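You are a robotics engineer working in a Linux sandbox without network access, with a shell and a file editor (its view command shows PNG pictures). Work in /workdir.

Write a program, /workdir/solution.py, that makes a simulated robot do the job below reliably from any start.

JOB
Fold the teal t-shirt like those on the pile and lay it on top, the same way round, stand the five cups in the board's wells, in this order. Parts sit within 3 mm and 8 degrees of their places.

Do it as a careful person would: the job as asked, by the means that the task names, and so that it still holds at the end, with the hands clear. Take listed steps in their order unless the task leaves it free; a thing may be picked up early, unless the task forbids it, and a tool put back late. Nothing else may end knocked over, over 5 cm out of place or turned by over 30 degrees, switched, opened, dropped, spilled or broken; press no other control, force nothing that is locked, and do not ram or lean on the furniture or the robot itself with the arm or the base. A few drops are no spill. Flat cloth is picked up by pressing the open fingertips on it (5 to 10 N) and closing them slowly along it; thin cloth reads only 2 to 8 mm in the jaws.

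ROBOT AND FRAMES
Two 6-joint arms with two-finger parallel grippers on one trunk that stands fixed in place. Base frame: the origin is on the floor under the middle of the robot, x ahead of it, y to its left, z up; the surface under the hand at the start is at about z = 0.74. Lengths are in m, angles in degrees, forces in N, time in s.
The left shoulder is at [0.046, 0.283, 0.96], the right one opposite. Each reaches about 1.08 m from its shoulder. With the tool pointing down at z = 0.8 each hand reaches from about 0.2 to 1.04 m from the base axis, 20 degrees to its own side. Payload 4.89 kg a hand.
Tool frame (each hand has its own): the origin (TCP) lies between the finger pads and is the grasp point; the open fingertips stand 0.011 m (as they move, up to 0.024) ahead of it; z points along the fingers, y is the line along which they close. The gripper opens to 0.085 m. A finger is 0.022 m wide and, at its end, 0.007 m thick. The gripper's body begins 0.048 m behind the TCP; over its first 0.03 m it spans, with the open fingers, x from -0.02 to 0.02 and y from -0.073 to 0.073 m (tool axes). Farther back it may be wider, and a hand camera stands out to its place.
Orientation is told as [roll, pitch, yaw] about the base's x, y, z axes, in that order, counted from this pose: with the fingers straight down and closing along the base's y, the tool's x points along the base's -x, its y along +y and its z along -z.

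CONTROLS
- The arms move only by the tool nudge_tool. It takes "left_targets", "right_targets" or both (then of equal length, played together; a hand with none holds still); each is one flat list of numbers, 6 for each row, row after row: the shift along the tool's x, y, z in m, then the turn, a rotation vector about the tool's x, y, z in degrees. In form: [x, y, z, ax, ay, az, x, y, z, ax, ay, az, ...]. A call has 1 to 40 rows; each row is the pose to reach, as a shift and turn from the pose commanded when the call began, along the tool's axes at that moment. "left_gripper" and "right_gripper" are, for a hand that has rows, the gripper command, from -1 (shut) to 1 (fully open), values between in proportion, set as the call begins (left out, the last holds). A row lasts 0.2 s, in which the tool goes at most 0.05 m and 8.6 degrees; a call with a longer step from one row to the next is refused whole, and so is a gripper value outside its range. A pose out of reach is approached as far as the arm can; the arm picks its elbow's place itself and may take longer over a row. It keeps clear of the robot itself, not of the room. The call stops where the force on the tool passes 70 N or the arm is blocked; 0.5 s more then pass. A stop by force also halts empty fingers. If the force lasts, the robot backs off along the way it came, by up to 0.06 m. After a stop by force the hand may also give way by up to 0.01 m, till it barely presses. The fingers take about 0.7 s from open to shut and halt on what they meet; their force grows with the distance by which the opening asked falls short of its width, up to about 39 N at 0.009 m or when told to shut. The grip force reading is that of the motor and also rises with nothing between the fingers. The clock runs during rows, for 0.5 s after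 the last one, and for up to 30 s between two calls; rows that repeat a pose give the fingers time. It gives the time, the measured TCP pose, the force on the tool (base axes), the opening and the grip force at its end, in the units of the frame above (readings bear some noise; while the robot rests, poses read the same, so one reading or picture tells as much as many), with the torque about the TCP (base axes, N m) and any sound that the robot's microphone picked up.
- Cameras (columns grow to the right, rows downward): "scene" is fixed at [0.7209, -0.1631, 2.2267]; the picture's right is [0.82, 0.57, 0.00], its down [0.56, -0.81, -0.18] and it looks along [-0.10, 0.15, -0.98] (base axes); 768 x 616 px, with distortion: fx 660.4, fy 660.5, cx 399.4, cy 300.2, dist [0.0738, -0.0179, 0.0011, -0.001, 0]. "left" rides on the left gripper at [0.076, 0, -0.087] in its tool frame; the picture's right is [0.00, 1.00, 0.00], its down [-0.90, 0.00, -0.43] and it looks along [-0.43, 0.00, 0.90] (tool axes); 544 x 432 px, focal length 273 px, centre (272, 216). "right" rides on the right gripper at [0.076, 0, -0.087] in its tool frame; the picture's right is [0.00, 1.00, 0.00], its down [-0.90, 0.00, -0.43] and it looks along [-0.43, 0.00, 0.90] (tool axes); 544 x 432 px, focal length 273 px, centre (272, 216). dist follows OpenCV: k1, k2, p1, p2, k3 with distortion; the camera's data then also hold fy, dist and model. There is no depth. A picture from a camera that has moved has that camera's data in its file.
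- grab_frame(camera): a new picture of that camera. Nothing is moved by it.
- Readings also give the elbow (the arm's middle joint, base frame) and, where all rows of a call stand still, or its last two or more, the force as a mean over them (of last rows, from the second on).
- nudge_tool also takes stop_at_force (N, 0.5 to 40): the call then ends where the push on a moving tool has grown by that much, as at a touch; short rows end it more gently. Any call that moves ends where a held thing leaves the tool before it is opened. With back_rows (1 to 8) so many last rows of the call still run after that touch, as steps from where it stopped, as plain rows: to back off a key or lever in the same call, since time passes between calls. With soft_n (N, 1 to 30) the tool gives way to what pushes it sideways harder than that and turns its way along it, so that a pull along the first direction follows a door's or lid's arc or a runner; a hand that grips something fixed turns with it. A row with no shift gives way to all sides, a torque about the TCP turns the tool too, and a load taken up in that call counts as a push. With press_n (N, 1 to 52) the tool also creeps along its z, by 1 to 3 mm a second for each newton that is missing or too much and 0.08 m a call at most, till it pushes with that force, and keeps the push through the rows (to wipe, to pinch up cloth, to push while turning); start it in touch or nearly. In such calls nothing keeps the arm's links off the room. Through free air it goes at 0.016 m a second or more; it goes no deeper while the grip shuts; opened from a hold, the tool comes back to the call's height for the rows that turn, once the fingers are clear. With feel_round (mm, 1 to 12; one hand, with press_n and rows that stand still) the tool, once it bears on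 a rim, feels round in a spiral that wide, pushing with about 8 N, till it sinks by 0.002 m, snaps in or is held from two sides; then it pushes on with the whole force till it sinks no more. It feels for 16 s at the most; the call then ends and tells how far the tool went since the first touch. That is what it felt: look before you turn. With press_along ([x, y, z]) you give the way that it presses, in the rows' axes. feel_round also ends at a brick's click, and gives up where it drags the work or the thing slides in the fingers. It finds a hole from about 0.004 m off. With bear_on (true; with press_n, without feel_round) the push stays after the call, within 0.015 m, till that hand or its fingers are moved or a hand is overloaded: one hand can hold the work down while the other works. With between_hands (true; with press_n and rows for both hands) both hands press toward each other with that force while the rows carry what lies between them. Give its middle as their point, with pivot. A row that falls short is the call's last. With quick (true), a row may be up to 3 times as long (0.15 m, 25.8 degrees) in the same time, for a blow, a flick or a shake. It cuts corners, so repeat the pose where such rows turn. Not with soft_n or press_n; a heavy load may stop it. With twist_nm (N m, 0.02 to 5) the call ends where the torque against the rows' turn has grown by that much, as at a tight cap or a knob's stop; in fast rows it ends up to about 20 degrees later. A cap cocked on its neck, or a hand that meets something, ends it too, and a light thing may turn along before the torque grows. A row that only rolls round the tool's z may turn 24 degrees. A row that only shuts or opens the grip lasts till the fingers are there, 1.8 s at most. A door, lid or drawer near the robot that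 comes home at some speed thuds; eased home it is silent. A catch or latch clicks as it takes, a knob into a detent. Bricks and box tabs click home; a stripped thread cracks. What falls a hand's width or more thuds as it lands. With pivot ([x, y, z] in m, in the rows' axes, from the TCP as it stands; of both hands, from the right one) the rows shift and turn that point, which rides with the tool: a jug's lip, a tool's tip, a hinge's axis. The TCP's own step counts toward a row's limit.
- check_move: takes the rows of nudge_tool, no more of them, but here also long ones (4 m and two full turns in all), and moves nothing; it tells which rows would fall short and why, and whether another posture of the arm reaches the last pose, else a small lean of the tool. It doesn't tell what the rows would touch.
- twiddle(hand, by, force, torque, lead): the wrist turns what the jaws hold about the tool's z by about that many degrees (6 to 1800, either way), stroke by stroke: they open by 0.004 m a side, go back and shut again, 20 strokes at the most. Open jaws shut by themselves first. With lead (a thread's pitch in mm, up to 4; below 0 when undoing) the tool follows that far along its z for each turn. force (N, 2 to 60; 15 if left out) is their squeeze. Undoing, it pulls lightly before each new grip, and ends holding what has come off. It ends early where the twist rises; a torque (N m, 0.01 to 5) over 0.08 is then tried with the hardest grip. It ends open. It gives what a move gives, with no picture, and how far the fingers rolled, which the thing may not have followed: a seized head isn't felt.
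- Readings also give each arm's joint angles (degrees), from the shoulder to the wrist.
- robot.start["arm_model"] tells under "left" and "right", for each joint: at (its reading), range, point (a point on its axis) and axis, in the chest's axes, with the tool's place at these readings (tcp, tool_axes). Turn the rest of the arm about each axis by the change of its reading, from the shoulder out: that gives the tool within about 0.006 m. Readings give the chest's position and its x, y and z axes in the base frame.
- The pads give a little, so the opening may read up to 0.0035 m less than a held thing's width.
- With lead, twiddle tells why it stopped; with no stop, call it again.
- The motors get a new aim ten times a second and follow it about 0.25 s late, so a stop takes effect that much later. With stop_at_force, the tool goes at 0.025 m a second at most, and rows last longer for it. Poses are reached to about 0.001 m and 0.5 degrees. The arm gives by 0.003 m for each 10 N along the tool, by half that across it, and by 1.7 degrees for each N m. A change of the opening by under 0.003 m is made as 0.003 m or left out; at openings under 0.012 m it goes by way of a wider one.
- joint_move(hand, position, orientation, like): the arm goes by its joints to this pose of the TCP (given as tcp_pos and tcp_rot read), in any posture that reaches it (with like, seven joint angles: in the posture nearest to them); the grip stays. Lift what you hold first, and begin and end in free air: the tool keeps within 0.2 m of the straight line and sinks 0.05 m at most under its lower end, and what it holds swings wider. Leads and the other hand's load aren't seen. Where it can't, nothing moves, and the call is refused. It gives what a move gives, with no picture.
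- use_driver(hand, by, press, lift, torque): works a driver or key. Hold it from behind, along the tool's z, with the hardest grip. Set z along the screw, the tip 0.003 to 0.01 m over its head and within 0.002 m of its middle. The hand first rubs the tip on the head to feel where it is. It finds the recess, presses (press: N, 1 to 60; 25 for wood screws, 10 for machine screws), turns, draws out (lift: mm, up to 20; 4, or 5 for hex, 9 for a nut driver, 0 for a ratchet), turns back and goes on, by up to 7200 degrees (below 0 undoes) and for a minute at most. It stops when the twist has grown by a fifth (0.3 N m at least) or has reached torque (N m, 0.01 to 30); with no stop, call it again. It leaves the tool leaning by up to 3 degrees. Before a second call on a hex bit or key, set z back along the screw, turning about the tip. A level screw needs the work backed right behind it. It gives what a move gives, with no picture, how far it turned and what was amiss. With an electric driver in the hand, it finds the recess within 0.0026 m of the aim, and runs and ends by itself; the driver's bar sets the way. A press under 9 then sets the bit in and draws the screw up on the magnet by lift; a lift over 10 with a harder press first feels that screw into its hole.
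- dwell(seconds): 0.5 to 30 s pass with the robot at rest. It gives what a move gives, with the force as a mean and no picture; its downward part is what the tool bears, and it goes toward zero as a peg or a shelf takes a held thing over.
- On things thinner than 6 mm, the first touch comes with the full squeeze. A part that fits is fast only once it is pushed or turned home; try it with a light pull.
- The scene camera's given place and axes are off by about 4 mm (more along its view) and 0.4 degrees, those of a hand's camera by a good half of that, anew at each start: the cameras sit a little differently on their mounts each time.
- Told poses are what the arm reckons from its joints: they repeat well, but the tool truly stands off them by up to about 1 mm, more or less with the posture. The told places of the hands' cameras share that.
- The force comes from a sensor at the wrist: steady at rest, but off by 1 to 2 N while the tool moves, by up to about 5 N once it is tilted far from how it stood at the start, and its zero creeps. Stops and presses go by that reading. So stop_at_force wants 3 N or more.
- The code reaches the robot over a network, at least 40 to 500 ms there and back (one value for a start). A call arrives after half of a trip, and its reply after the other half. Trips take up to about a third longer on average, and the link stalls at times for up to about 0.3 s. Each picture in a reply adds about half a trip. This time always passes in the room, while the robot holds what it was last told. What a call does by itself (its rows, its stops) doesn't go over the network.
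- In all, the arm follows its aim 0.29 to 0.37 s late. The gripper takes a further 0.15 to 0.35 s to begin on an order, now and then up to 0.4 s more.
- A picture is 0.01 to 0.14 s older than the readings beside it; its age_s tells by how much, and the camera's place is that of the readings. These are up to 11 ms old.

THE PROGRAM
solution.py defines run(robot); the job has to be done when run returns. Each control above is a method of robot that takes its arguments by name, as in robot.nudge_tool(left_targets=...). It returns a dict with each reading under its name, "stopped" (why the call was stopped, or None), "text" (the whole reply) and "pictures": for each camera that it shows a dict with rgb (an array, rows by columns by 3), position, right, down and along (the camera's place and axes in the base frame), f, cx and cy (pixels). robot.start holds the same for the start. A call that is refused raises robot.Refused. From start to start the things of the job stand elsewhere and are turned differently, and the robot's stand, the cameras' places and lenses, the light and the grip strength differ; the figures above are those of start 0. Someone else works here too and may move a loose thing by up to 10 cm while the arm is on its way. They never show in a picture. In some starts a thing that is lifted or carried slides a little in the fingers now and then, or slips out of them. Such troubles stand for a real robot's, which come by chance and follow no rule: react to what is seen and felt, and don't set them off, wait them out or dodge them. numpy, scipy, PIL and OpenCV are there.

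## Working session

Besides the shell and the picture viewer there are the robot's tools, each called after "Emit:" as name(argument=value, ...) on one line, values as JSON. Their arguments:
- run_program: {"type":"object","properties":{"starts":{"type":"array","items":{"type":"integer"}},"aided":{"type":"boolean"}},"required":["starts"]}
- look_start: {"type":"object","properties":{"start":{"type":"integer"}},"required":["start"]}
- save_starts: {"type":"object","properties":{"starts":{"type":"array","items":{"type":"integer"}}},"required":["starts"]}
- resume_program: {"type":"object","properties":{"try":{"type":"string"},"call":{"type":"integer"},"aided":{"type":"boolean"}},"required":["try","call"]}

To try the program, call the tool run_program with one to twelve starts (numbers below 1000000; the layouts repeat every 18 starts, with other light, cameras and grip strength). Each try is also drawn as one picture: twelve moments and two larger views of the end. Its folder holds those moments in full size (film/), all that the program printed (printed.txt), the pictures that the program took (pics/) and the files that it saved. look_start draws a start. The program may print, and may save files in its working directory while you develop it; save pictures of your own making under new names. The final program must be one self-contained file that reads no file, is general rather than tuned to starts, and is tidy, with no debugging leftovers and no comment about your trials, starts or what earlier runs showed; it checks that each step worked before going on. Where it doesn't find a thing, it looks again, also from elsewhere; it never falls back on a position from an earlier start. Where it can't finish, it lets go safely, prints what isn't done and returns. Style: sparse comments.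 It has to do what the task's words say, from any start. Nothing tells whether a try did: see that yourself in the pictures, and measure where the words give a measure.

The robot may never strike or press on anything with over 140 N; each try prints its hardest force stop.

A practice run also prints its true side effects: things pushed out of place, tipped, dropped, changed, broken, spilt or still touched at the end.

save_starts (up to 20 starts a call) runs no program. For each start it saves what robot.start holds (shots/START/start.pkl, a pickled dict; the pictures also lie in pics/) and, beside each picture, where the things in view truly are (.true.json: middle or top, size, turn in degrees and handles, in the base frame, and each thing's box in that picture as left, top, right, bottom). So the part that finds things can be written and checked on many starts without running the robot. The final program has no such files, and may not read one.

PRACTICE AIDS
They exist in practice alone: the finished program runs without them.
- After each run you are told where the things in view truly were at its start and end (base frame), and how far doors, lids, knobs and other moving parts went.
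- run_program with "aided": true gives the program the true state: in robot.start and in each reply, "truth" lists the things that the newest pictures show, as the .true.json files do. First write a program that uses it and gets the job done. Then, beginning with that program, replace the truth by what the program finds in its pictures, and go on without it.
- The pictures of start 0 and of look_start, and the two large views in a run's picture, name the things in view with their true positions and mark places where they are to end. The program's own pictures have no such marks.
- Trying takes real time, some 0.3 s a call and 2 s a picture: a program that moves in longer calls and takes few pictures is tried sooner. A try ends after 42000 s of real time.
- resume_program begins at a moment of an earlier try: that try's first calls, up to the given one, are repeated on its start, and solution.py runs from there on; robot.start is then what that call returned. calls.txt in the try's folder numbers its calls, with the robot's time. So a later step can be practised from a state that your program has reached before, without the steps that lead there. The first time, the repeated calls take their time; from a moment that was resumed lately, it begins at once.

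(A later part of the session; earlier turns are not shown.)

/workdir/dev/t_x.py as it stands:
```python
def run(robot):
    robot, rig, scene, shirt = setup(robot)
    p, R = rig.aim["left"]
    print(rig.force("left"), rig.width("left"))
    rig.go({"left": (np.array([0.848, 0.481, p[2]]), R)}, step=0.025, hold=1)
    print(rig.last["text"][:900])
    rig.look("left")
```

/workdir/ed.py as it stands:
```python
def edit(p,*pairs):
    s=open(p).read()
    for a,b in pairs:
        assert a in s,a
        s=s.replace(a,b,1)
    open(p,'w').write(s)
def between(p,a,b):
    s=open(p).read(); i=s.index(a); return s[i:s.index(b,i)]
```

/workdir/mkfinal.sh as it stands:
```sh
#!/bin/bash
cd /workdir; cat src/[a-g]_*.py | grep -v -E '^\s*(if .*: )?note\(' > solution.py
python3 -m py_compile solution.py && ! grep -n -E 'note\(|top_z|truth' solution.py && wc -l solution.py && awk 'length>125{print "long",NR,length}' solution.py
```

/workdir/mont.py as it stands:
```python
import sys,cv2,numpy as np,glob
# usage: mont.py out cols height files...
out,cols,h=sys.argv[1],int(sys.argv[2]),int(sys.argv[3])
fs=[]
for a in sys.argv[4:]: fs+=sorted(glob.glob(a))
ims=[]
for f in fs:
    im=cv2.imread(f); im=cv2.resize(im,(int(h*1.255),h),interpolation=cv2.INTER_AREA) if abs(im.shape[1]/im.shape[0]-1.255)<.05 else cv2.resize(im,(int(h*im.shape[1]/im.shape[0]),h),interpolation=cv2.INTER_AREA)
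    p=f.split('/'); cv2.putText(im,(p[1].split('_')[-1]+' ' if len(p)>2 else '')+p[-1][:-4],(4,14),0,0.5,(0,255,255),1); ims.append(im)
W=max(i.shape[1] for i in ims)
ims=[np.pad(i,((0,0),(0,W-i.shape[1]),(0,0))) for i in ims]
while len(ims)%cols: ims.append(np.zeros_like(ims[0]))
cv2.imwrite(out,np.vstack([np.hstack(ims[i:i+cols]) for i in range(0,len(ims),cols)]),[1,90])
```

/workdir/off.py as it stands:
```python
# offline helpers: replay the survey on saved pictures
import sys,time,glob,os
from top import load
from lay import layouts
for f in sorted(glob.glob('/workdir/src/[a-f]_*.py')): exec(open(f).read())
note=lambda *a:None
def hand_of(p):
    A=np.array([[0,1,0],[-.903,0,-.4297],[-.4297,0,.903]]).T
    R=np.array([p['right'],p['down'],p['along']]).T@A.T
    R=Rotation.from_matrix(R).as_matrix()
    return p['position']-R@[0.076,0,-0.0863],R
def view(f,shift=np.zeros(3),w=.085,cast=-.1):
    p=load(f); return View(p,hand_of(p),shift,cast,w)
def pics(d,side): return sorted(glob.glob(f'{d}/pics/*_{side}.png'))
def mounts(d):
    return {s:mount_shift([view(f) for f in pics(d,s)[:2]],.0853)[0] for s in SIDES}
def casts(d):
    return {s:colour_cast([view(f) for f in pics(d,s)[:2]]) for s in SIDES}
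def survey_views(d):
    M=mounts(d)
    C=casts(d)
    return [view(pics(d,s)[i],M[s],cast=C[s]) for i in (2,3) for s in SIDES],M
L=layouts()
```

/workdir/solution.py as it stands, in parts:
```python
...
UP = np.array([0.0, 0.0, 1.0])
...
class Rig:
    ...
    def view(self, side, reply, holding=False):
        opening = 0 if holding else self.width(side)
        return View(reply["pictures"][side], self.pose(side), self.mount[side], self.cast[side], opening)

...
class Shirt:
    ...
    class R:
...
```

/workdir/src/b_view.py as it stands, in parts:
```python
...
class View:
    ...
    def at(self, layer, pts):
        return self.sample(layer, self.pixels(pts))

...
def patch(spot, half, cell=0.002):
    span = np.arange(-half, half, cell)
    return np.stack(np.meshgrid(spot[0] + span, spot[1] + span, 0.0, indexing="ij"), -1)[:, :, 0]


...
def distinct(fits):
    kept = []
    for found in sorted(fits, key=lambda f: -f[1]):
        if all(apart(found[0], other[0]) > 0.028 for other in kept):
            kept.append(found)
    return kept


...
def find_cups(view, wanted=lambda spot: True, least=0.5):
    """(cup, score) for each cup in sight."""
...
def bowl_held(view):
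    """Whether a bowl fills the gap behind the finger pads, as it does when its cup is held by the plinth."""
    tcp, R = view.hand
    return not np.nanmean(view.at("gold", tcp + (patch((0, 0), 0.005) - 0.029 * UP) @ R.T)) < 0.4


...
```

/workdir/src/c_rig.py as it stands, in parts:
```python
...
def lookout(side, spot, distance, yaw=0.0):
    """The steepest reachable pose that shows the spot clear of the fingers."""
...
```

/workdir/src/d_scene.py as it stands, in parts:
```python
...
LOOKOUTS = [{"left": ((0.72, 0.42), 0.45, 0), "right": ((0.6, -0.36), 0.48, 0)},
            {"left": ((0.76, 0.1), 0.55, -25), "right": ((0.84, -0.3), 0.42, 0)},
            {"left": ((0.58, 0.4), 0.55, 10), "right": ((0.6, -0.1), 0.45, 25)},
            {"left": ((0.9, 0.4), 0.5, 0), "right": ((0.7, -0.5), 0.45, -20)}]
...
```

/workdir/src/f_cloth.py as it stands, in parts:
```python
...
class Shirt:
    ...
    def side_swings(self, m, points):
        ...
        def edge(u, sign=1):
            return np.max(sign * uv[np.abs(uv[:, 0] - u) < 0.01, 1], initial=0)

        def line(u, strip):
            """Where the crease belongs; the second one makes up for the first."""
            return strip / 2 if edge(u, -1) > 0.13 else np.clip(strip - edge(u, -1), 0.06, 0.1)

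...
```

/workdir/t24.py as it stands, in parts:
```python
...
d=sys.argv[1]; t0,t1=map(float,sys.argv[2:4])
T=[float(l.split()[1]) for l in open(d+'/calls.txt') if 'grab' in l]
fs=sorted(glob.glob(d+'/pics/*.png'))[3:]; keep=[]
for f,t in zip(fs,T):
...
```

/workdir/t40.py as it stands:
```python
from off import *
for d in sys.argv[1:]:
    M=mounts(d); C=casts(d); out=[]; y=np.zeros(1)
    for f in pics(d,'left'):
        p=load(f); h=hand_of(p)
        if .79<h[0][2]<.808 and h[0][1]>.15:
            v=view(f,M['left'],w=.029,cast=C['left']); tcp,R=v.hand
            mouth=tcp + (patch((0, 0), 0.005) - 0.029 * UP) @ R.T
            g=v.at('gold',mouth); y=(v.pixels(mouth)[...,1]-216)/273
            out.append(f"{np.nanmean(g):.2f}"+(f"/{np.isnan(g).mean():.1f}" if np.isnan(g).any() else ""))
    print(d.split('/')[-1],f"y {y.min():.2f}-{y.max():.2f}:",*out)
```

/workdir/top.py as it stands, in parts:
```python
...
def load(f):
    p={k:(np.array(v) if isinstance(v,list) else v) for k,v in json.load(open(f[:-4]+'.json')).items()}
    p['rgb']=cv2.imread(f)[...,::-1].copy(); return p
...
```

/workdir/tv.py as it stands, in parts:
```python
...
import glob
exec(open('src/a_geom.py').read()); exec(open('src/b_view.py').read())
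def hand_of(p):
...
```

Emit:
resume_program(try="068_start402", call=64)

```text
start 402: the program ran to its end; ended at 109 s after 2 calls; force stops 0; side effects: prize cup is still touched; picture: runs/069_start402/film.png
truly, at the start (base frame, m): teal t-shirt middle [0.784, 0.0, 0.742], its own corners (two of the hem, then the upper outer ends) [[1.016, 0.166, 0.742], [1.015, -0.167, 0.742], [0.669, -0.253, 0.743], [0.669, 0.252, 0.743]], the middle of its top edge [0.581, 0.0, 0.742], 100% lying open; prize board middle [0.776, 0.404, 0.75], turned -47.0 degrees; prize cup middle [0.576, -0.291, 0.771], turned 149.0 degrees; prize cup middle [0.565, -0.362, 0.771], turned -77.0 degrees; prize cup middle [0.611, -0.485, 0.771], turned 120.0 degrees; prize cup middle [0.623, -0.361, 0.771], turned -108.0 degrees; prize cup middle [0.564, -0.429, 0.771], turned -89.0 degrees; folded teal t-shirt middle [0.954, -0.358, 0.771], turned -86.0 degrees; folded teal t-shirt middle [0.949, -0.365, 0.75], turned -89.0 degrees
truly, at the end (base frame, m): teal t-shirt middle [0.784, 0.0, 0.742], its own corners (two of the hem, then the upper outer ends) [[1.016, 0.166, 0.742], [1.015, -0.167, 0.742], [0.669, -0.253, 0.743], [0.669, 0.252, 0.743]], the middle of its top edge [0.581, 0.0, 0.742], 100% lying open; prize board middle [0.776, 0.404, 0.75], turned -47.0 degrees; prize cup middle [0.576, -0.291, 0.771], turned 149.0 degrees; prize cup middle [0.565, -0.362, 0.771], turned -77.0 degrees; prize cup middle [0.611, -0.485, 0.771], turned 120.0 degrees; prize cup middle [0.848, 0.48, 0.801], turned -48.0 degrees; prize cup middle [0.564, -0.429, 0.771], turned -89.0 degrees
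[ 0.1 -0.2  0.8] 0.03
time_s: 108.6
left_tcp_pos: [0.8479, 0.4807, 0.8007]
left_tcp_rot: [-0.2, 0.0, 42.7]
left_ft_force: [-0.7, -0.2, 0.0]
left_ft_torque: [0.03, -0.1, 0.0]
left_gripper_width: 0.03
left_grasp_force: 17.2
left_joint angles: [-14.2, 51.3, 0.0, 66.5, 117.9, 89.8, 28.5]
left_elbow: [0.3828, 0.4948, 1.2262]
right_tcp_pos: [0.4801, -0.5199, 0.9999]
right_tcp_rot: [-0.1, -0.1, 0.1]
right_ft_force: [0.1, -0.1, -0.5]
right_ft_torque: [-0.02, -0.02, -0.01]
right_gripper_width: 0.0484
right_grasp_force: 0.1
right_joint angles: [-31.4, -7.6, 0.0, 118.5, 110.9, 90.0, -31.6]
right_elbow: [0.016, -0.3851, 1.3812]
left joints allow a turn about the tool's z of: [200.0, -140.0]
chest position: [0.0, -0.0001, 0.96]
chest axes: [[1.0, 0.0001, 0.0], [-0.0001, 1.0, 0.0], [0.0, 0.0, 1.0]]
```

```bash
cd /workdir && python3 - <<'E'
from ed import edit
edit('src/b_view.py',('''    return not np.nanmean(view.at("gold", tcp + (patch((0, 0), 0.005) - 0.029 * UP) @ R.T)) < 0.4
''','''    mouth = tcp + (patch((0, 0), 0.005) - 0.029 * UP) @ R.T
    return np.nan_to_num(view.at("gold", mouth), nan=0.5).mean() > 0.4
'''))
edit('src/f_cloth.py',('np.clip(strip - edge(u, -1), 0.06, 0.1)','np.clip(strip - edge(u, -1), 0.06, strip / 2 + 0.008)'))
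E
./mkfinal.sh && cp solution.py keep/final_f.py && rm -rf keep/src_f && cp -r src keep/src_f && diff keep/final_e.py solution.py; python3 -m pyflakes solution.py 2>&1 | head
```

```text
1376 solution.py
387a388,394
> def bowl_held(view):
>     """Whether a bowl fills the gap behind the finger pads, as it does when its cup is held by the plinth."""
>     tcp, R = view.hand
>     mouth = tcp + (patch((0, 0), 0.005) - 0.029 * UP) @ R.T
>     return np.nan_to_num(view.at("gold", mouth), nan=0.5).mean() > 0.4
> 
> 
907a915,916
>         if not bowl_held(rig.look("left")):
>             raise Trouble("a cup hangs too low to clear the board")
994,997c1003,1011
< def shoulders(frame, u):
<     """Both hands' grips on the end of the strip."""
<     return {side: (place(frame, (u, END_V * m), TABLE + 0.004), crosswise(side, frame[2], END_PITCH, 20))
<             for side, m in SIDES.items()}
---
> def shoulder_spots(uv, depth):
>     """Where to grip the end of the strip: farther in on a side whose corner is cut off."""
>     cut = [max(0, uv[np.abs(uv[:, 1] - END_V * m) < 0.006, 0].min(initial=0.02) - 0.002) for m in SIDES.values()]
>     return np.array([(depth + c, m * (END_V - c / 2)) for c, m in zip(cut, SIDES.values())])
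> 
> 
> def shoulders(frame, spots):
>     return {side: (place(frame, spot, TABLE + 0.004), crosswise(side, frame[2], END_PITCH, 20))
>             for side, spot in zip(SIDES, spots)}
1142c1156
<             return strip / 2 if edge(u, -1) > 0.13 else np.clip(strip - edge(u, -1), 0.06, 0.1)
---
>             return strip / 2 if edge(u, -1) > 0.13 else np.clip(strip - edge(u, -1), 0.06, strip / 2 + 0.008)
1236c1250
<     def bring_over(self, depth):
---
>     def bring_over(self, spots):
1244,1245c1258,1259
<             middle = place(self.frame + (0, 0, skew), (STRIP_LENGTH + HALF_LONGER - depth - END_OPEN / 2, 0))
<             ends = shoulders((*middle[:2], self.frame[2] + 2 * skew), 0)
---
>             middle = place(self.frame + (0, 0, skew), (STRIP_LENGTH + HALF_LONGER - spots[:, 0].min() - END_OPEN / 2, 0))
>             ends = shoulders((*middle[:2], self.frame[2] + 2 * skew), spots * (0, 1))
1247c1261
<                     for side, grip in shoulders(self.frame, depth).items()}
---
>                     for side, grip in shoulders(self.frame, spots).items()}
1259a1274
>             spots = shoulder_spots(local(self.frame, points), depth)
1264,1265c1279,1280
<             elif self.pinch(shoulders(self.frame, depth), END_OPEN):
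<                 self.bring_over(depth)
---
>             elif self.pinch(shoulders(self.frame, spots), END_OPEN):
>                 self.bring_over(spots)
python3.13: No module named pyflakes
```

Emit:
run_program(starts=[406,407,408,409,411,412,415,417,418,420,421,423])

```text
start 406: the program ran to its end; ended at 843 s after 497 calls; force stops 0; side effects: none; picture: runs/070_start406/film.png
truly, at the start (base frame, m): teal t-shirt middle [0.834, 0.0, 0.742], its own corners (two of the hem, then the upper outer ends) [[1.066, 0.166, 0.742], [1.065, -0.167, 0.742], [0.719, -0.253, 0.743], [0.719, 0.252, 0.743]], the middle of its top edge [0.631, 0.0, 0.742], 100% lying open; prize board middle [0.74, 0.323, 0.75], turned 80.0 degrees; prize cup middle [0.667, -0.425, 0.771], turned 104.0 degrees; prize cup middle [0.791, -0.259, 0.771], turned 129.0 degrees; prize cup middle [0.756, -0.326, 0.771], turned -58.0 degrees; prize cup middle [0.731, -0.393, 0.771], turned 120.0 degrees; prize cup middle [0.703, -0.533, 0.771], turned 61.0 degrees; folded teal t-shirt middle [0.963, -0.337, 0.771], turned -82.0 degrees
truly, at the end (base frame, m): teal t-shirt middle [0.96, -0.335, 0.796], its own corners (two of the hem, then the upper outer ends) [[1.02, -0.28, 0.79], [1.025, -0.345, 0.791], [1.039, -0.356, 0.804], [1.016, -0.332, 0.798]], the middle of its top edge [1.068, -0.318, 0.783], 30% lying open; prize board middle [0.737, 0.32, 0.75], turned 80.0 degrees; prize cup middle [0.84, 0.302, 0.785], turned 80.0 degrees; prize cup middle [0.686, 0.328, 0.785], turned 80.0 degrees; prize cup middle [0.789, 0.311, 0.785], turned -100.0 degrees; prize cup middle [0.737, 0.319, 0.785], turned -10.0 degrees; prize cup middle [0.635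, 0.337, 0.785], turned 80.0 degrees

start 407: the program ran to its end; ended at 572 s after 382 calls; force stops 0; side effects: none; picture: runs/070_start407/film.png
truly, at the start (base frame, m): teal t-shirt middle [0.784, 0.15, 0.742], its own corners (two of the hem, then the upper outer ends) [[1.016, 0.316, 0.742], [1.015, -0.017, 0.742], [0.669, -0.103, 0.743], [0.669, 0.402, 0.743]], the middle of its top edge [0.581, 0.15, 0.742], 100% lying open; prize board middle [0.865, 0.461, 0.75], turned -93.0 degrees; prize cup middle [0.612, -0.347, 0.771], turned 14.0 degrees; prize cup middle [0.659, -0.251, 0.771], turned 86.0 degrees; prize cup middle [0.623, -0.085, 0.771], turned -12.0 degrees; prize cup middle [0.671, -0.383, 0.771], turned -135.0 degrees; prize cup middle [0.568, -0.124, 0.771], turned -5.0 degrees; folded teal t-shirt middle [0.823, -0.224, 0.771], turned -90.0 degrees; folded teal t-shirt middle [0.818, -0.23, 0.75], turned -93.0 degrees
truly, at the end (base frame, m): teal t-shirt middle [0.811, -0.224, 0.794], its own corners (two of the hem, then the upper outer ends) [[0.896, -0.196, 0.792], [0.897, -0.237, 0.799], [0.839, -0.295, 0.803], [0.844, -0.21, 0.808]], the middle of its top edge [0.912, -0.234, 0.783], 27% lying open; prize board middle [0.865, 0.461, 0.75], turned -93.0 degrees; prize cup middle [0.814, 0.464, 0.785], turned -4.0 degrees; prize cup middle [0.866, 0.461, 0.785], turned 87.0 degrees; prize cup middle [0.917, 0.458, 0.785], turned -2.0 degrees; prize cup middle [0.762, 0.466, 0.785], turned -94.0 degrees; prize cup middle [0.969, 0.455, 0.785], turned -3.0 degrees

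start 408: the program ran to its end; ended at 841 s after 433 calls; force stops 0; side effects: none; picture: runs/070_start408/film.png
truly, at the start (base frame, m): teal t-shirt middle [0.834, 0.05, 0.742], its own corners (two of the hem, then the upper outer ends) [[1.066, 0.216, 0.742], [1.065, -0.117, 0.742], [0.719, -0.203, 0.743], [0.719, 0.302, 0.743]], the middle of its top edge [0.631, 0.05, 0.742], 100% lying open; prize board middle [0.77, 0.452, 0.75], turned 106.0 degrees; prize cup middle [0.622, -0.333, 0.771], turned -151.0 degrees; prize cup middle [0.635, -0.404, 0.771], turned -166.0 degrees; prize cup middle [0.701, -0.475, 0.771], turned 112.0 degrees; prize cup middle [0.678, -0.303, 0.771], turned 93.0 degrees; prize cup middle [0.641, -0.218, 0.771], turned 16.0 degrees; folded teal t-shirt middle [0.887, -0.34, 0.771], turned -98.0 degrees; folded teal t-shirt middle [0.881, -0.345, 0.75], turned -100.0 degrees
truly, at the end (base frame, m): teal t-shirt middle [0.867, -0.333, 0.798], its own corners (two of the hem, then the upper outer ends) [[0.933, -0.315, 0.788], [0.917, -0.358, 0.791], [0.934, -0.342, 0.802], [0.935, -0.312, 0.812]], the middle of its top edge [0.975, -0.359, 0.783], 26% lying open; prize board middle [0.77, 0.452, 0.75], turned 106.0 degrees; prize cup middle [0.721, 0.438, 0.785], turned -165.0 degrees; prize cup middle [0.67, 0.424, 0.785], turned -74.0 degrees; prize cup middle [0.77, 0.452, 0.785], turned -164.0 degrees; prize cup middle [0.82, 0.466, 0.785], turned 106.0 degrees; prize cup middle [0.869, 0.481, 0.785], turned 106.0 degrees

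start 409: the program ran to its end; ended at 626 s after 338 calls; force stops 0; side effects: none; picture: runs/070_start409/film.png
truly, at the start (base frame, m): teal t-shirt middle [0.734, 0.1, 0.742], its own corners (two of the hem, then the upper outer ends) [[0.966, 0.266, 0.742], [0.965, -0.067, 0.742], [0.619, -0.153, 0.743], [0.619, 0.352, 0.743]], the middle of its top edge [0.531, 0.1, 0.742], 100% lying open; prize board middle [0.792, 0.492, 0.75], turned -137.0 degrees; prize cup middle [0.549, -0.14, 0.771], turned 135.0 degrees; prize cup middle [0.624, -0.285, 0.771], turned -11.0 degrees; prize cup middle [0.563, -0.453, 0.771], turned 107.0 degrees; prize cup middle [0.513, -0.382, 0.771], turned -13.0 degrees; prize cup middle [0.531, -0.299, 0.771], turned -127.0 degrees; folded teal t-shirt middle [0.806, -0.279, 0.771], turned -64.0 degrees; folded teal t-shirt middle [0.803, -0.287, 0.75], turned -67.0 degrees
truly, at the end (base frame, m): teal t-shirt middle [0.801, -0.279, 0.796], its own corners (two of the hem, then the upper outer ends) [[0.841, -0.195, 0.798], [0.866, -0.276, 0.797], [0.84, -0.258, 0.786], [0.855, -0.224, 0.808]], the middle of its top edge [0.9, -0.241, 0.783], 28% lying open; prize board middle [0.792, 0.493, 0.75], turned -137.0 degrees; prize cup middle [0.864, 0.418, 0.785], turned 43.0 degrees; prize cup middle [0.828, 0.455, 0.785], turned -47.0 degrees; prize cup middle [0.757, 0.53, 0.785], turned -46.0 degrees; prize cup middle [0.793, 0.493, 0.785], turned 133.0 degrees; prize cup middle [0.721, 0.569, 0.785], turned -137.0 degrees

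start 411: the program ran to its end; ended at 568 s after 336 calls; force stops 0; side effects: none; picture: runs/070_start411/film.png
truly, at the start (base frame, m): teal t-shirt middle [0.784, 0.0, 0.742], its own corners (two of the hem, then the upper outer ends) [[1.016, 0.166, 0.742], [1.015, -0.167, 0.742], [0.669, -0.253, 0.743], [0.669, 0.252, 0.743]], the middle of its top edge [0.581, 0.0, 0.742], 100% lying open; prize board middle [0.721, 0.438, 0.75], turned -148.0 degrees; prize cup middle [0.58, -0.315, 0.771], turned 79.0 degrees; prize cup middle [0.677, -0.311, 0.771], turned -143.0 degrees; prize cup middle [0.578, -0.396, 0.771], turned -75.0 degrees; prize cup middle [0.657, -0.463, 0.771], turned -136.0 degrees; prize cup middle [0.585, -0.471, 0.771], turned -57.0 degrees; folded teal t-shirt middle [0.896, -0.373, 0.771], turned -70.0 degrees; folded teal t-shirt middle [0.893, -0.381, 0.75], turned -72.0 degrees
truly, at the end (base frame, m): teal t-shirt middle [0.882, -0.373, 0.795], its own corners (two of the hem, then the upper outer ends) [[0.945, -0.343, 0.795], [0.955, -0.367, 0.79], [0.915, -0.379, 0.807], [0.905, -0.31, 0.808]], the middle of its top edge [0.984, -0.326, 0.783], 28% lying open; prize board middle [0.721, 0.438, 0.75], turned -148.0 degrees; prize cup middle [0.693, 0.481, 0.785], turned 32.0 degrees; prize cup middle [0.777, 0.351, 0.785], turned 122.0 degrees; prize cup middle [0.665, 0.525, 0.785], turned -147.0 degrees; prize cup middle [0.749, 0.394, 0.785], turned 122.0 degrees; prize cup middle [0.722, 0.438, 0.785], turned -147.0 degrees

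start 412: the program ran to its end; ended at 447 s after 286 calls; force stops 0; side effects: none; picture: runs/070_start412/film.png
truly, at the start (base frame, m): teal t-shirt middle [0.734, 0.0, 0.742], its own corners (two of the hem, then the upper outer ends) [[0.966, 0.166, 0.742], [0.965, -0.167, 0.742], [0.619, -0.253, 0.743], [0.619, 0.252, 0.743]], the middle of its top edge [0.531, 0.0, 0.742], 100% lying open; prize board middle [0.732, 0.436, 0.75], turned 20.0 degrees; prize cup middle [0.708, -0.485, 0.771], turned -41.0 degrees; prize cup middle [0.52, -0.38, 0.771], turned 165.0 degrees; prize cup middle [0.525, -0.31, 0.771], turned 110.0 degrees; prize cup middle [0.574, -0.416, 0.771], turned 143.0 degrees; prize cup middle [0.654, -0.303, 0.771], turned 30.0 degrees; folded teal t-shirt middle [0.847, -0.281, 0.771], turned -86.0 degrees; folded teal t-shirt middle [0.842, -0.288, 0.75], turned -88.0 degrees
truly, at the end (base frame, m): teal t-shirt middle [0.841, -0.279, 0.795], its own corners (two of the hem, then the upper outer ends) [[0.909, -0.26, 0.802], [0.925, -0.315, 0.789], [0.92, -0.289, 0.804], [0.898, -0.214, 0.809]], the middle of its top edge [0.951, -0.281, 0.783], 29% lying open; prize board middle [0.731, 0.436, 0.75], turned 20.0 degrees; prize cup middle [0.731, 0.436, 0.785], turned -71.0 degrees; prize cup middle [0.696, 0.534, 0.785], turned 109.0 degrees; prize cup middle [0.714, 0.485, 0.785], turned 19.0 degrees; prize cup middle [0.749, 0.387, 0.785], turned 109.0 degrees; prize cup middle [0.766, 0.337, 0.785], turned -70.0 degrees

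start 415: the program ran to its end; ended at 539 s after 308 calls; force stops 0; side effects: none; picture: runs/070_start415/film.png
truly, at the start (base frame, m): teal t-shirt middle [0.684, 0.0, 0.742], its own corners (two of the hem, then the upper outer ends) [[0.916, 0.166, 0.742], [0.915, -0.167, 0.742], [0.569, -0.253, 0.743], [0.569, 0.252, 0.743]], the middle of its top edge [0.481, 0.0, 0.742], 100% lying open; prize board middle [0.714, 0.39, 0.75], turned -142.0 degrees; prize cup middle [0.494, -0.275, 0.771], turned -141.0 degrees; prize cup middle [0.628, -0.385, 0.771], turned 145.0 degrees; prize cup middle [0.54, -0.357, 0.771], turned -99.0 degrees; prize cup middle [0.583, -0.543, 0.771], turned -109.0 degrees; prize cup middle [0.547, -0.48, 0.771], turned -103.0 degrees; folded teal t-shirt middle [0.807, -0.363, 0.771], turned -77.0 degrees; folded teal t-shirt middle [0.803, -0.37, 0.75], turned -79.0 degrees
truly, at the end (base frame, m): teal t-shirt middle [0.791, -0.36, 0.795], its own corners (two of the hem, then the upper outer ends) [[0.855, -0.306, 0.806], [0.889, -0.361, 0.791], [0.837, -0.401, 0.802], [0.833, -0.302, 0.811]], the middle of its top edge [0.888, -0.339, 0.791], 26% lying open; prize board middle [0.715, 0.39, 0.75], turned -142.0 degrees; prize cup middle [0.714, 0.39, 0.785], turned 128.0 degrees; prize cup middle [0.651, 0.472, 0.785], turned 128.0 degrees; prize cup middle [0.78, 0.309, 0.785], turned -142.0 degrees; prize cup middle [0.682, 0.43, 0.785], turned -141.0 degrees; prize cup middle [0.748, 0.349, 0.785], turned -141.0 degrees; folded teal t-shirt middle [0.806, -0.355, 0.771], turned -75.0 degrees; folded teal t-shirt middle [0.801, -0.359, 0.75], turned -78.0 degrees

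start 417: the program ran to its end; ended at 589 s after 296 calls; force stops 0; side effects: none; picture: runs/070_start417/film.png
truly, at the start (base frame, m): teal t-shirt middle [0.734, 0.05, 0.742], its own corners (two of the hem, then the upper outer ends) [[0.966, 0.216, 0.742], [0.965, -0.117, 0.742], [0.619, -0.203, 0.743], [0.619, 0.302, 0.743]], the middle of its top edge [0.531, 0.05, 0.742], 100% lying open; prize board middle [0.67, 0.46, 0.75], turned -150.0 degrees; prize cup middle [0.523, -0.281, 0.771], turned -171.0 degrees; prize cup middle [0.642, -0.251, 0.771], turned -22.0 degrees; prize cup middle [0.58, -0.388, 0.771], turned 98.0 degrees; prize cup middle [0.588, -0.26, 0.771], turned -173.0 degrees; prize cup middle [0.615, -0.503, 0.771], turned 32.0 degrees; folded teal t-shirt middle [0.817, -0.274, 0.771], turned -89.0 degrees; folded teal t-shirt middle [0.812, -0.28, 0.75], turned -92.0 degrees
truly, at the end (base frame, m): teal t-shirt middle [0.808, -0.277, 0.795], its own corners (two of the hem, then the upper outer ends) [[0.884, -0.239, 0.788], [0.888, -0.306, 0.797], [0.838, -0.3, 0.808], [0.873, -0.292, 0.806]], the middle of its top edge [0.918, -0.271, 0.783], 29% lying open; prize board middle [0.67, 0.46, 0.75], turned -150.0 degrees; prize cup middle [0.67, 0.461, 0.785], turned 120.0 degrees; prize cup middle [0.695, 0.415, 0.785], turned -61.0 degrees; prize cup middle [0.644, 0.505, 0.785], turned 29.0 degrees; prize cup middle [0.721, 0.369, 0.785], turned 120.0 degrees; prize cup middle [0.617, 0.551, 0.785], turned -60.0 degrees

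start 418: the program ran to its end; ended at 426 s after 248 calls; force stops 0; side effects: none; picture: runs/070_start418/film.png
truly, at the start (base frame, m): teal t-shirt middle [0.684, 0.15, 0.742], its own corners (two of the hem, then the upper outer ends) [[0.916, 0.316, 0.742], [0.915, -0.017, 0.742], [0.569, -0.103, 0.743], [0.569, 0.402, 0.743]], the middle of its top edge [0.481, 0.15, 0.742], 100% lying open; prize board middle [0.753, 0.46, 0.75], turned -82.0 degrees; prize cup middle [0.516, -0.112, 0.771], turned -128.0 degrees; prize cup middle [0.579, -0.151, 0.771], turned -104.0 degrees; prize cup middle [0.476, -0.253, 0.771], turned 55.0 degrees; prize cup middle [0.527, -0.358, 0.771], turned -125.0 degrees; prize cup middle [0.468, -0.182, 0.771], turned 82.0 degrees; folded teal t-shirt middle [0.803, -0.157, 0.771], turned -90.0 degrees; folded teal t-shirt middle [0.797, -0.163, 0.75], turned -93.0 degrees
truly, at the end (base frame, m): teal t-shirt middle [0.79, -0.156, 0.796], its own corners (two of the hem, then the upper outer ends) [[0.873, -0.146, 0.798], [0.86, -0.207, 0.79], [0.834, -0.187, 0.813], [0.832, -0.145, 0.812]], the middle of its top edge [0.893, -0.151, 0.783], 27% lying open; prize board middle [0.753, 0.46, 0.75], turned -82.0 degrees; prize cup middle [0.804, 0.468, 0.785], turned -83.0 degrees; prize cup middle [0.857, 0.474, 0.785], turned -82.0 degrees; prize cup middle [0.701, 0.453, 0.785], turned 97.0 degrees; prize cup middle [0.65, 0.447, 0.785], turned -82.0 degrees; prize cup middle [0.753, 0.461, 0.785], turned 7.0 degrees

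start 420: the program ran to its end; ended at 617 s after 347 calls; force stops 0; side effects: none; picture: runs/070_start420/film.png
truly, at the start (base frame, m): teal t-shirt middle [0.784, 0.0, 0.742], its own corners (two of the hem, then the upper outer ends) [[1.016, 0.166, 0.742], [1.015, -0.167, 0.742], [0.669, -0.253, 0.743], [0.669, 0.252, 0.743]], the middle of its top edge [0.581, 0.0, 0.742], 100% lying open; prize board middle [0.776, 0.404, 0.75], turned -47.0 degrees; prize cup middle [0.576, -0.291, 0.771], turned 149.0 degrees; prize cup middle [0.565, -0.362, 0.771], turned -77.0 degrees; prize cup middle [0.611, -0.485, 0.771], turned 120.0 degrees; prize cup middle [0.623, -0.361, 0.771], turned -108.0 degrees; prize cup middle [0.564, -0.429, 0.771], turned -89.0 degrees
truly, at the end (base frame, m): teal t-shirt middle [0.94, -0.359, 0.796], its own corners (two of the hem, then the upper outer ends) [[1.018, -0.3, 0.791], [1.001, -0.364, 0.789], [0.985, -0.398, 0.81], [0.985, -0.301, 0.804]], the middle of its top edge [1.05, -0.336, 0.783], 28% lying open; prize board middle [0.776, 0.404, 0.75], turned -47.0 degrees; prize cup middle [0.814, 0.44, 0.785], turned -138.0 degrees; prize cup middle [0.738, 0.369, 0.785], turned -47.0 degrees; prize cup middle [0.776, 0.405, 0.785], turned 132.0 degrees; prize cup middle [0.852, 0.475, 0.785], turned -48.0 degrees; prize cup middle [0.699, 0.334, 0.785], turned -47.0 degrees

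start 421: the program ran to its end; ended at 689 s after 389 calls; force stops 0; side effects: none; picture: runs/070_start421/film.png
truly, at the start (base frame, m): teal t-shirt middle [0.834, 0.1, 0.742], its own corners (two of the hem, then the upper outer ends) [[1.066, 0.266, 0.742], [1.065, -0.067, 0.742], [0.719, -0.153, 0.743], [0.719, 0.352, 0.743]], the middle of its top edge [0.631, 0.1, 0.742], 100% lying open; prize board middle [0.853, 0.529, 0.75], turned 69.0 degrees; prize cup middle [0.701, -0.217, 0.771], turned -168.0 degrees; prize cup middle [0.623, -0.328, 0.771], turned -61.0 degrees; prize cup middle [0.726, -0.307, 0.771], turned -147.0 degrees; prize cup middle [0.68, -0.151, 0.771], turned 133.0 degrees; prize cup middle [0.646, -0.216, 0.771], turned -173.0 degrees
truly, at the end (base frame, m): teal t-shirt middle [0.915, -0.237, 0.796], its own corners (two of the hem, then the upper outer ends) [[0.971, -0.209, 0.793], [0.977, -0.236, 0.798], [0.989, -0.272, 0.802], [0.97, -0.193, 0.808]], the middle of its top edge [1.028, -0.242, 0.783], 28% lying open; prize board middle [0.852, 0.529, 0.75], turned 69.0 degrees; prize cup middle [0.901, 0.511, 0.785], turned 159.0 degrees; prize cup middle [0.803, 0.547, 0.785], turned -111.0 degrees; prize cup middle [0.852, 0.53, 0.785], turned 159.0 degrees; prize cup middle [0.755, 0.566, 0.785], turned -21.0 degrees; prize cup middle [0.949, 0.491, 0.785], turned 160.0 degrees

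start 423: the program ran to its end; ended at 745 s after 428 calls; force stops 0; side effects: none; picture: runs/070_start423/film.png
truly, at the start (base frame, m): teal t-shirt middle [0.834, 0.0, 0.742], its own corners (two of the hem, then the upper outer ends) [[1.066, 0.166, 0.742], [1.065, -0.167, 0.742], [0.719, -0.253, 0.743], [0.719, 0.252, 0.743]], the middle of its top edge [0.631, 0.0, 0.742], 100% lying open; prize board middle [0.77, 0.364, 0.75], turned -82.0 degrees; prize cup middle [0.691, -0.348, 0.771], turned -95.0 degrees; prize cup middle [0.765, -0.346, 0.771], turned -140.0 degrees; prize cup middle [0.632, -0.304, 0.771], turned 161.0 degrees; prize cup middle [0.656, -0.508, 0.771], turned -165.0 degrees; prize cup middle [0.712, -0.452, 0.771], turned 139.0 degrees; folded teal t-shirt middle [0.992, -0.303, 0.771], turned -63.0 degrees; folded teal t-shirt middle [0.99, -0.311, 0.75], turned -65.0 degrees
truly, at the end (base frame, m): teal t-shirt middle [0.978, -0.311, 0.795], its own corners (two of the hem, then the upper outer ends) [[1.029, -0.268, 0.791], [1.033, -0.294, 0.796], [1.047, -0.317, 0.799], [1.008, -0.237, 0.805]], the middle of its top edge [1.079, -0.258, 0.783], 30% lying open; prize board middle [0.77, 0.364, 0.75], turned -82.0 degrees; prize cup middle [0.873, 0.379, 0.785], turned -81.0 degrees; prize cup middle [0.719, 0.357, 0.785], turned -172.0 degrees; prize cup middle [0.822, 0.372, 0.785], turned -172.0 degrees; prize cup middle [0.77, 0.364, 0.785], turned -172.0 degrees; prize cup middle [0.668, 0.35, 0.785], turned -172.0 degrees
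```

```bash
cd /workdir; python3 rep7.py runs/070_*; cp v/m.jpg v/m7.jpg; python3 rep9.py runs/070_*; python3 t40.py runs/070_*
```

```text
070_start406 10 [162, 170, 178] [148, 178, 182] [215, 198, 182] 215
070_start407 11 [148, 156, 164] [141, 168, 167] [192, 186, 168] 192
070_start408 12 [156, 166, 168] [141, 168, 174] [175, 183, 174] 184
070_start409 13 [156, 162, 162] [139, 167, 167] [188, 180, 169] 191
070_start411 15 [164, 172, 172] [160, 170, 176] [194, 193, 179] 198
070_start412 16 [160, 166, 172] [161, 174, 178] [210, 198, 176] 210
070_start415 1 [150, 160, 168] [164, 178, 176] [186, 182, 178] 187
070_start417 3 [162, 164, 174] [146, 178, 178] [200, 198, 180] 203
070_start418 4 [156, 162, 166] [138, 166, 176] [192, 186, 174] 198
070_start420 6 [177, 179, 179] [165, 175, 178] [192, 191, 182] 196
070_start421 7 [166, 168, 171] [154, 168, 174] [198, 187, 175] 198
070_start423 9 [172, 174, 178] [160, 172, 180] [196, 189, 178] 197
near far left right (mm beyond the pile) [ 2.6 -5.7  4.4  4.8] [2.7 5.6 4.4 5.6] [ 8. 16. 13. 15.]
070_start406 y 0.49-0.55: 1.00 1.00 1.00 1.00 1.00 0.98 1.00 1.00 1.00 1.00 1.00 1.00
070_start407 y 0.47-0.53: 0.99 0.99 1.00 1.00 1.00 1.00 1.00 1.00 0.12 0.99 1.00
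070_start408 y 0.49-0.56: 1.00 1.00 1.00 1.00 1.00 1.00 1.00 1.00 1.00 1.00
070_start409 y 0.51-0.57: 0.99 0.99 0.99 0.99 1.00 0.99 0.98 0.99 1.00 1.00
070_start411 y 0.47-0.53: 1.00 0.98 1.00 0.99 0.98 0.99 0.98 0.97 0.98 0.99
070_start412 y 0.46-0.52: 0.91 0.95 0.93 0.93 0.91 0.89 0.87 0.89 0.94 0.96
070_start415 y 0.49-0.56: 1.00 1.00 1.00 1.00 1.00 1.00 1.00 1.00 1.00 1.00
070_start417 y 0.48-0.55: 1.00 1.00 1.00 1.00 1.00 1.00 1.00 1.00 1.00 1.00
070_start418 y 0.46-0.52: 1.00 0.98 1.00 0.99 1.00 1.00 0.99 0.99 1.00 1.00
070_start420 y 0.52-0.58: 1.00 1.00 1.00 1.00 1.00 1.00 1.00 1.00 1.00 1.00
070_start421 y 0.52-0.58: 1.00 1.00 1.00 1.00 1.00 1.00 1.00 1.00 1.00 1.00
070_start423 y 0.48-0.54: 1.00 1.00 1.00 1.00 1.00 1.00 1.00 1.00 1.00 1.00
```

View /workdir/v/m.jpg

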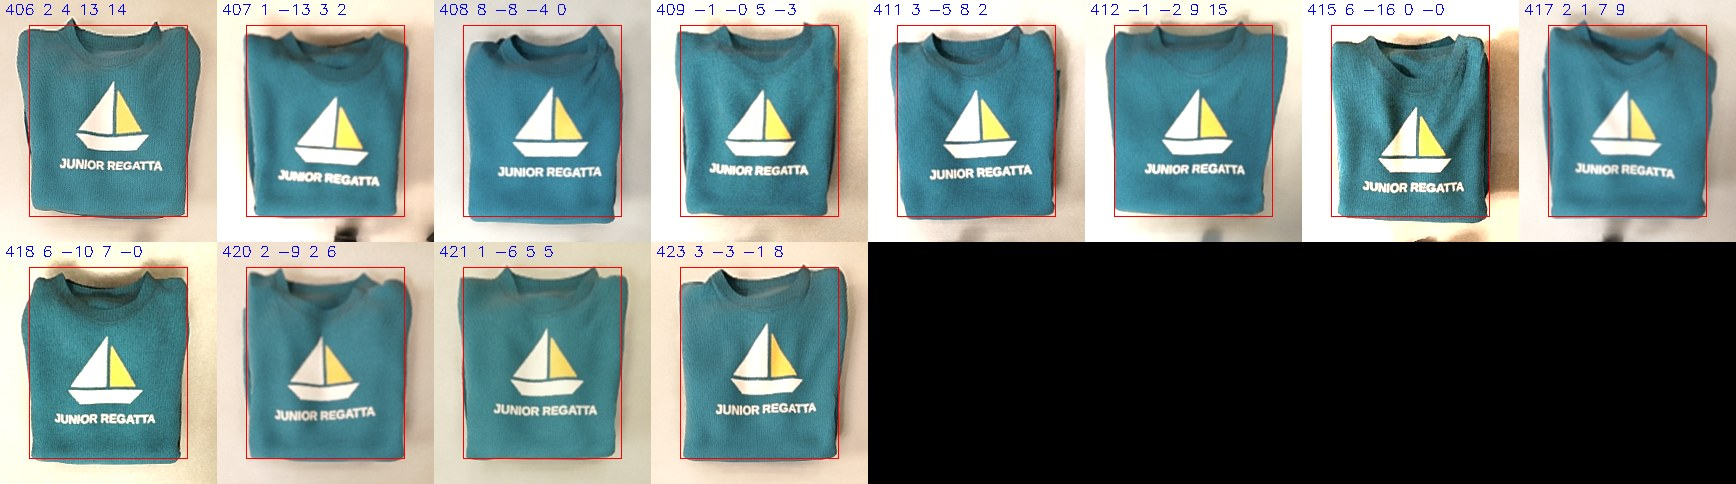

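```bash
cd /workdir && cat > t43.py <<'E'
# recoveries in a clean run: each tour after the first, with the cups seen in it
from off import *
import subprocess
keep=[]
for d in sys.argv[1:]:
    M=mounts(d); C=casts(d); num=lambda f:int(f.split('/')[-1][:3])
    allp=sorted(glob.glob(d+'/pics/*.png'))[3:]; T=dict(zip(allp,[float(l.split()[1]) for l in open(d+'/calls.txt') if 'grab' in l]))
    goal=lookout('left',*LOOKOUTS[1]['left'])[0]; out=[]
    tours=[f for f in pics(d,'left') if np.linalg.norm(hand_of(load(f))[0]-goal)<.004]
    for f in tours[1:]:
        i=allp.index(f); fs=allp[i-2:i+2]
        found=distinct([c for g in fs for s in [g[:-4].split('_')[-1]] for c in find_cups(view(g,M[s],cast=C[s]))])
        out.append(f"{T[f]:.0f}s:{sum(c[3] for c,_ in found):.0f} lying"); keep.append(f)
    looks=[f for f in pics(d,'left') if 1.19<hand_of(load(f))[0][2]<1.26 and f not in tours]
    print(d.split('/')[-1],'shirt looks',len(looks),out,repr(open(d+'/printed.txt').read()))
subprocess.run(['python3','mont.py','v/m.jpg','5','240']+keep[:20])
E
python3 t43.py runs/070_*
```

```text
070_start406 shirt looks 8 ['414s:0 lying', '571s:0 lying', '640s:1 lying', '800s:0 lying'] ''
070_start407 shirt looks 8 ['349s:1 lying', '499s:1 lying', '533s:1 lying'] ''
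070_start408 shirt looks 8 ['374s:1 lying', '566s:0 lying', '679s:0 lying', '789s:0 lying'] ''
070_start409 shirt looks 6 ['392s:1 lying', '506s:1 lying'] ''
070_start411 shirt looks 8 [] ''
070_start412 shirt looks 6 [] ''
070_start415 shirt looks 6 [] ''
070_start417 shirt looks 6 ['266s:2 lying'] ''
070_start418 shirt looks 6 [] ''
070_start420 shirt looks 8 [] ''
070_start421 shirt looks 8 ['344s:1 lying', '640s:0 lying'] ''
070_start423 shirt looks 8 ['371s:0 lying', '408s:0 lying', '702s:0 lying'] ''
```

View /workdir/v/m.jpg

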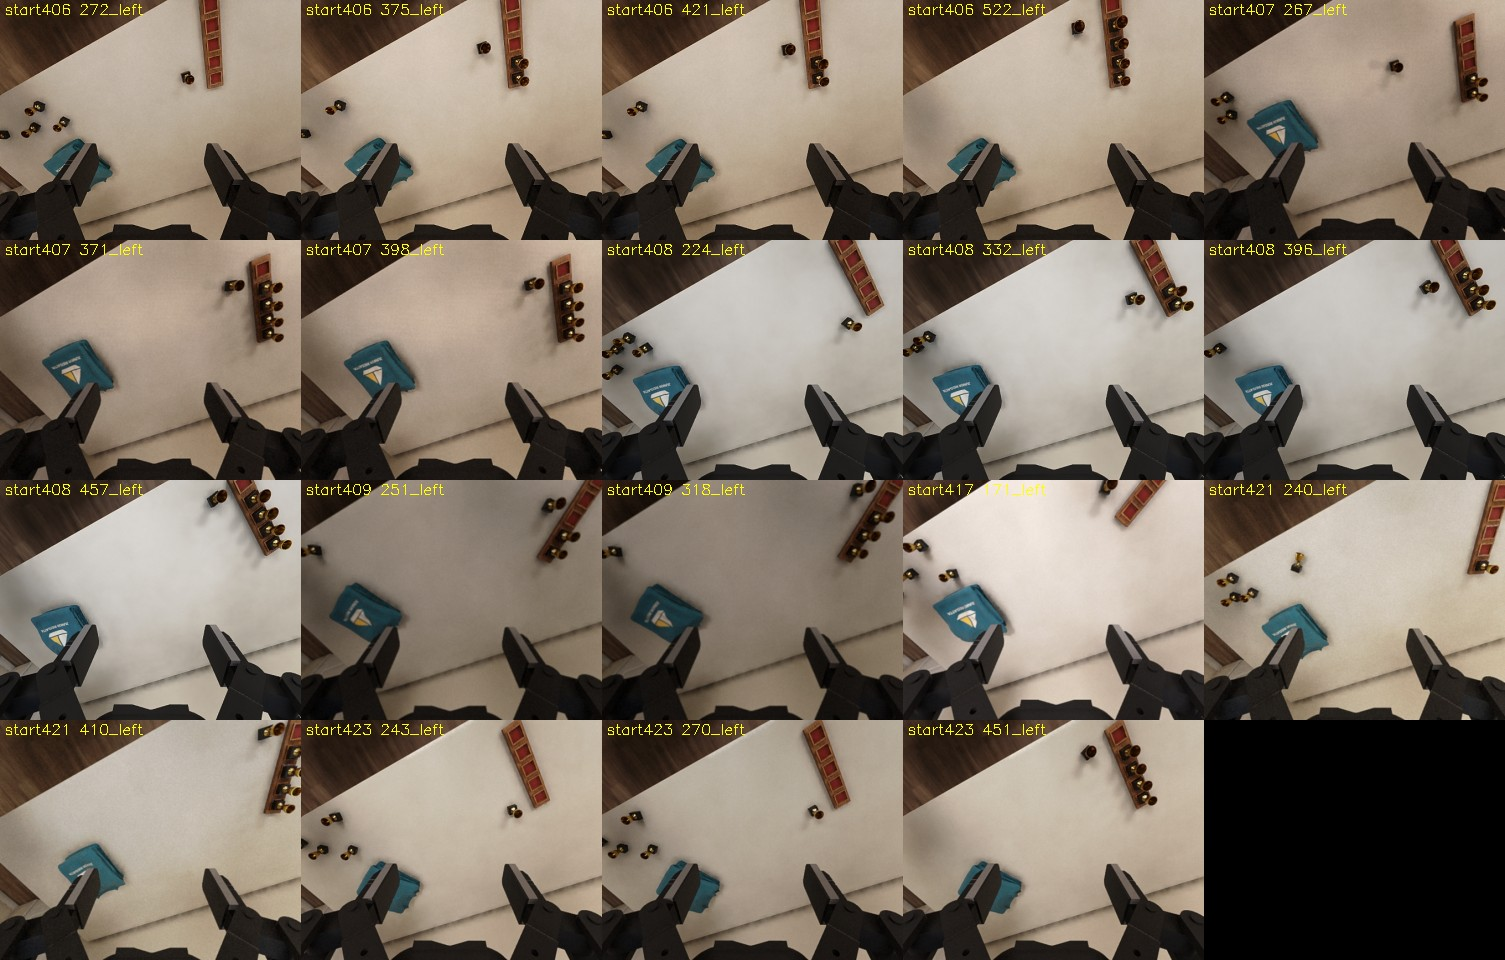

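View /workdir/runs/070_start415/film.png

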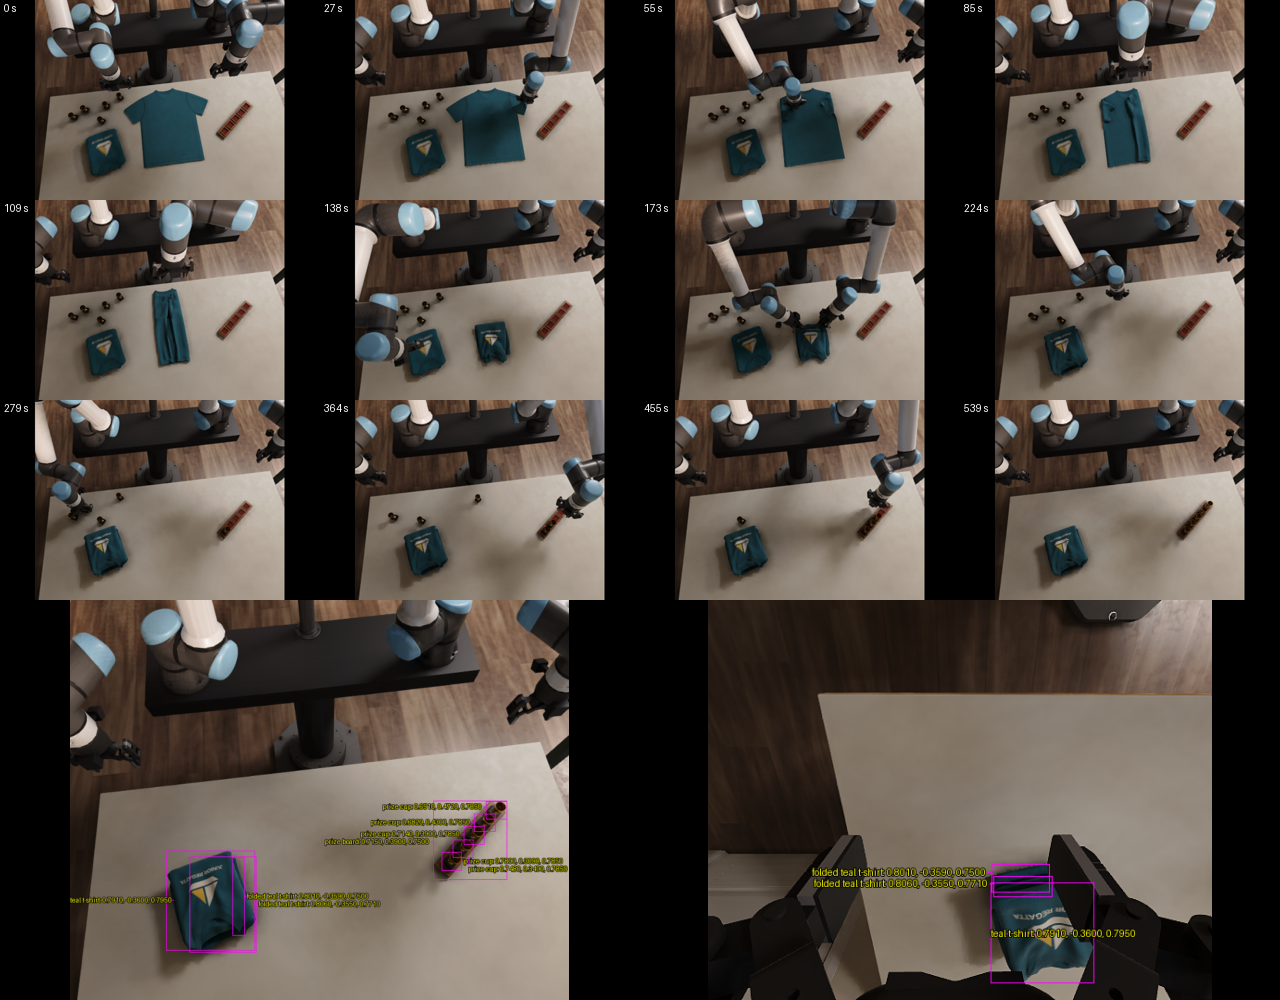

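```bash
cd /workdir && python3 t43.py runs/061_* | sed -E "s/:[0-9] lying//g"; python3 - <<'E'
from off import *
cells=[]
for d in ('runs/070_start415','runs/070_start408','runs/070_start409'):
    P=[(f,load(f)) for f in pics(d,'right')]
    def aim(p):
        a=p['along']-0.257*p['down']; return p['position']+a*(0.74-p['position'][2])/a[2]
    Q=[(f,p) for f,p in P if 1.02<hand_of(p)[0][2]<1.06 and int(f.split('/')[-1][:3])>12 and abs(np.linalg.norm(aim(p)-p['position'])-.4)<.012]
    for f,p in ([Q[0]] if '415' in d else [])+[Q[-1]]:
        im=p['rgb'][30:290,152:392,::-1].astype(float); m=im[...,1]>im[...,2]*1.2
        im=cv2.resize(np.clip(im*120/np.median(im[...,1][m]),0,255).astype(np.uint8),None,fx=1.7,fy=1.7,interpolation=cv2.INTER_CUBIC)
        cv2.putText(im,f[9:],(4,14),0,.5,(255,0,0),1); cells.append(im)
cv2.imwrite('v/m.jpg',np.hstack(cells),[1,90])
E
```

```text
061_start390 shirt looks 8 [] ''
061_start392 shirt looks 8 ['518s'] ''
061_start393 shirt looks 8 [] ''
061_start395 shirt looks 6 [] ''
061_start396 shirt looks 6 [] ''
061_start397 shirt looks 6 ['379s'] ''
061_start398 shirt looks 8 [] ''
061_start401 shirt looks 6 ['439s'] ''
061_start402 shirt looks 8 ['370s', '403s', '662s', '682s', '754s'] ''
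061_start403 shirt looks 8 ['431s'] ''
061_start404 shirt looks 8 ['377s'] ''
061_start405 shirt looks 8 ['406s'] ''
```

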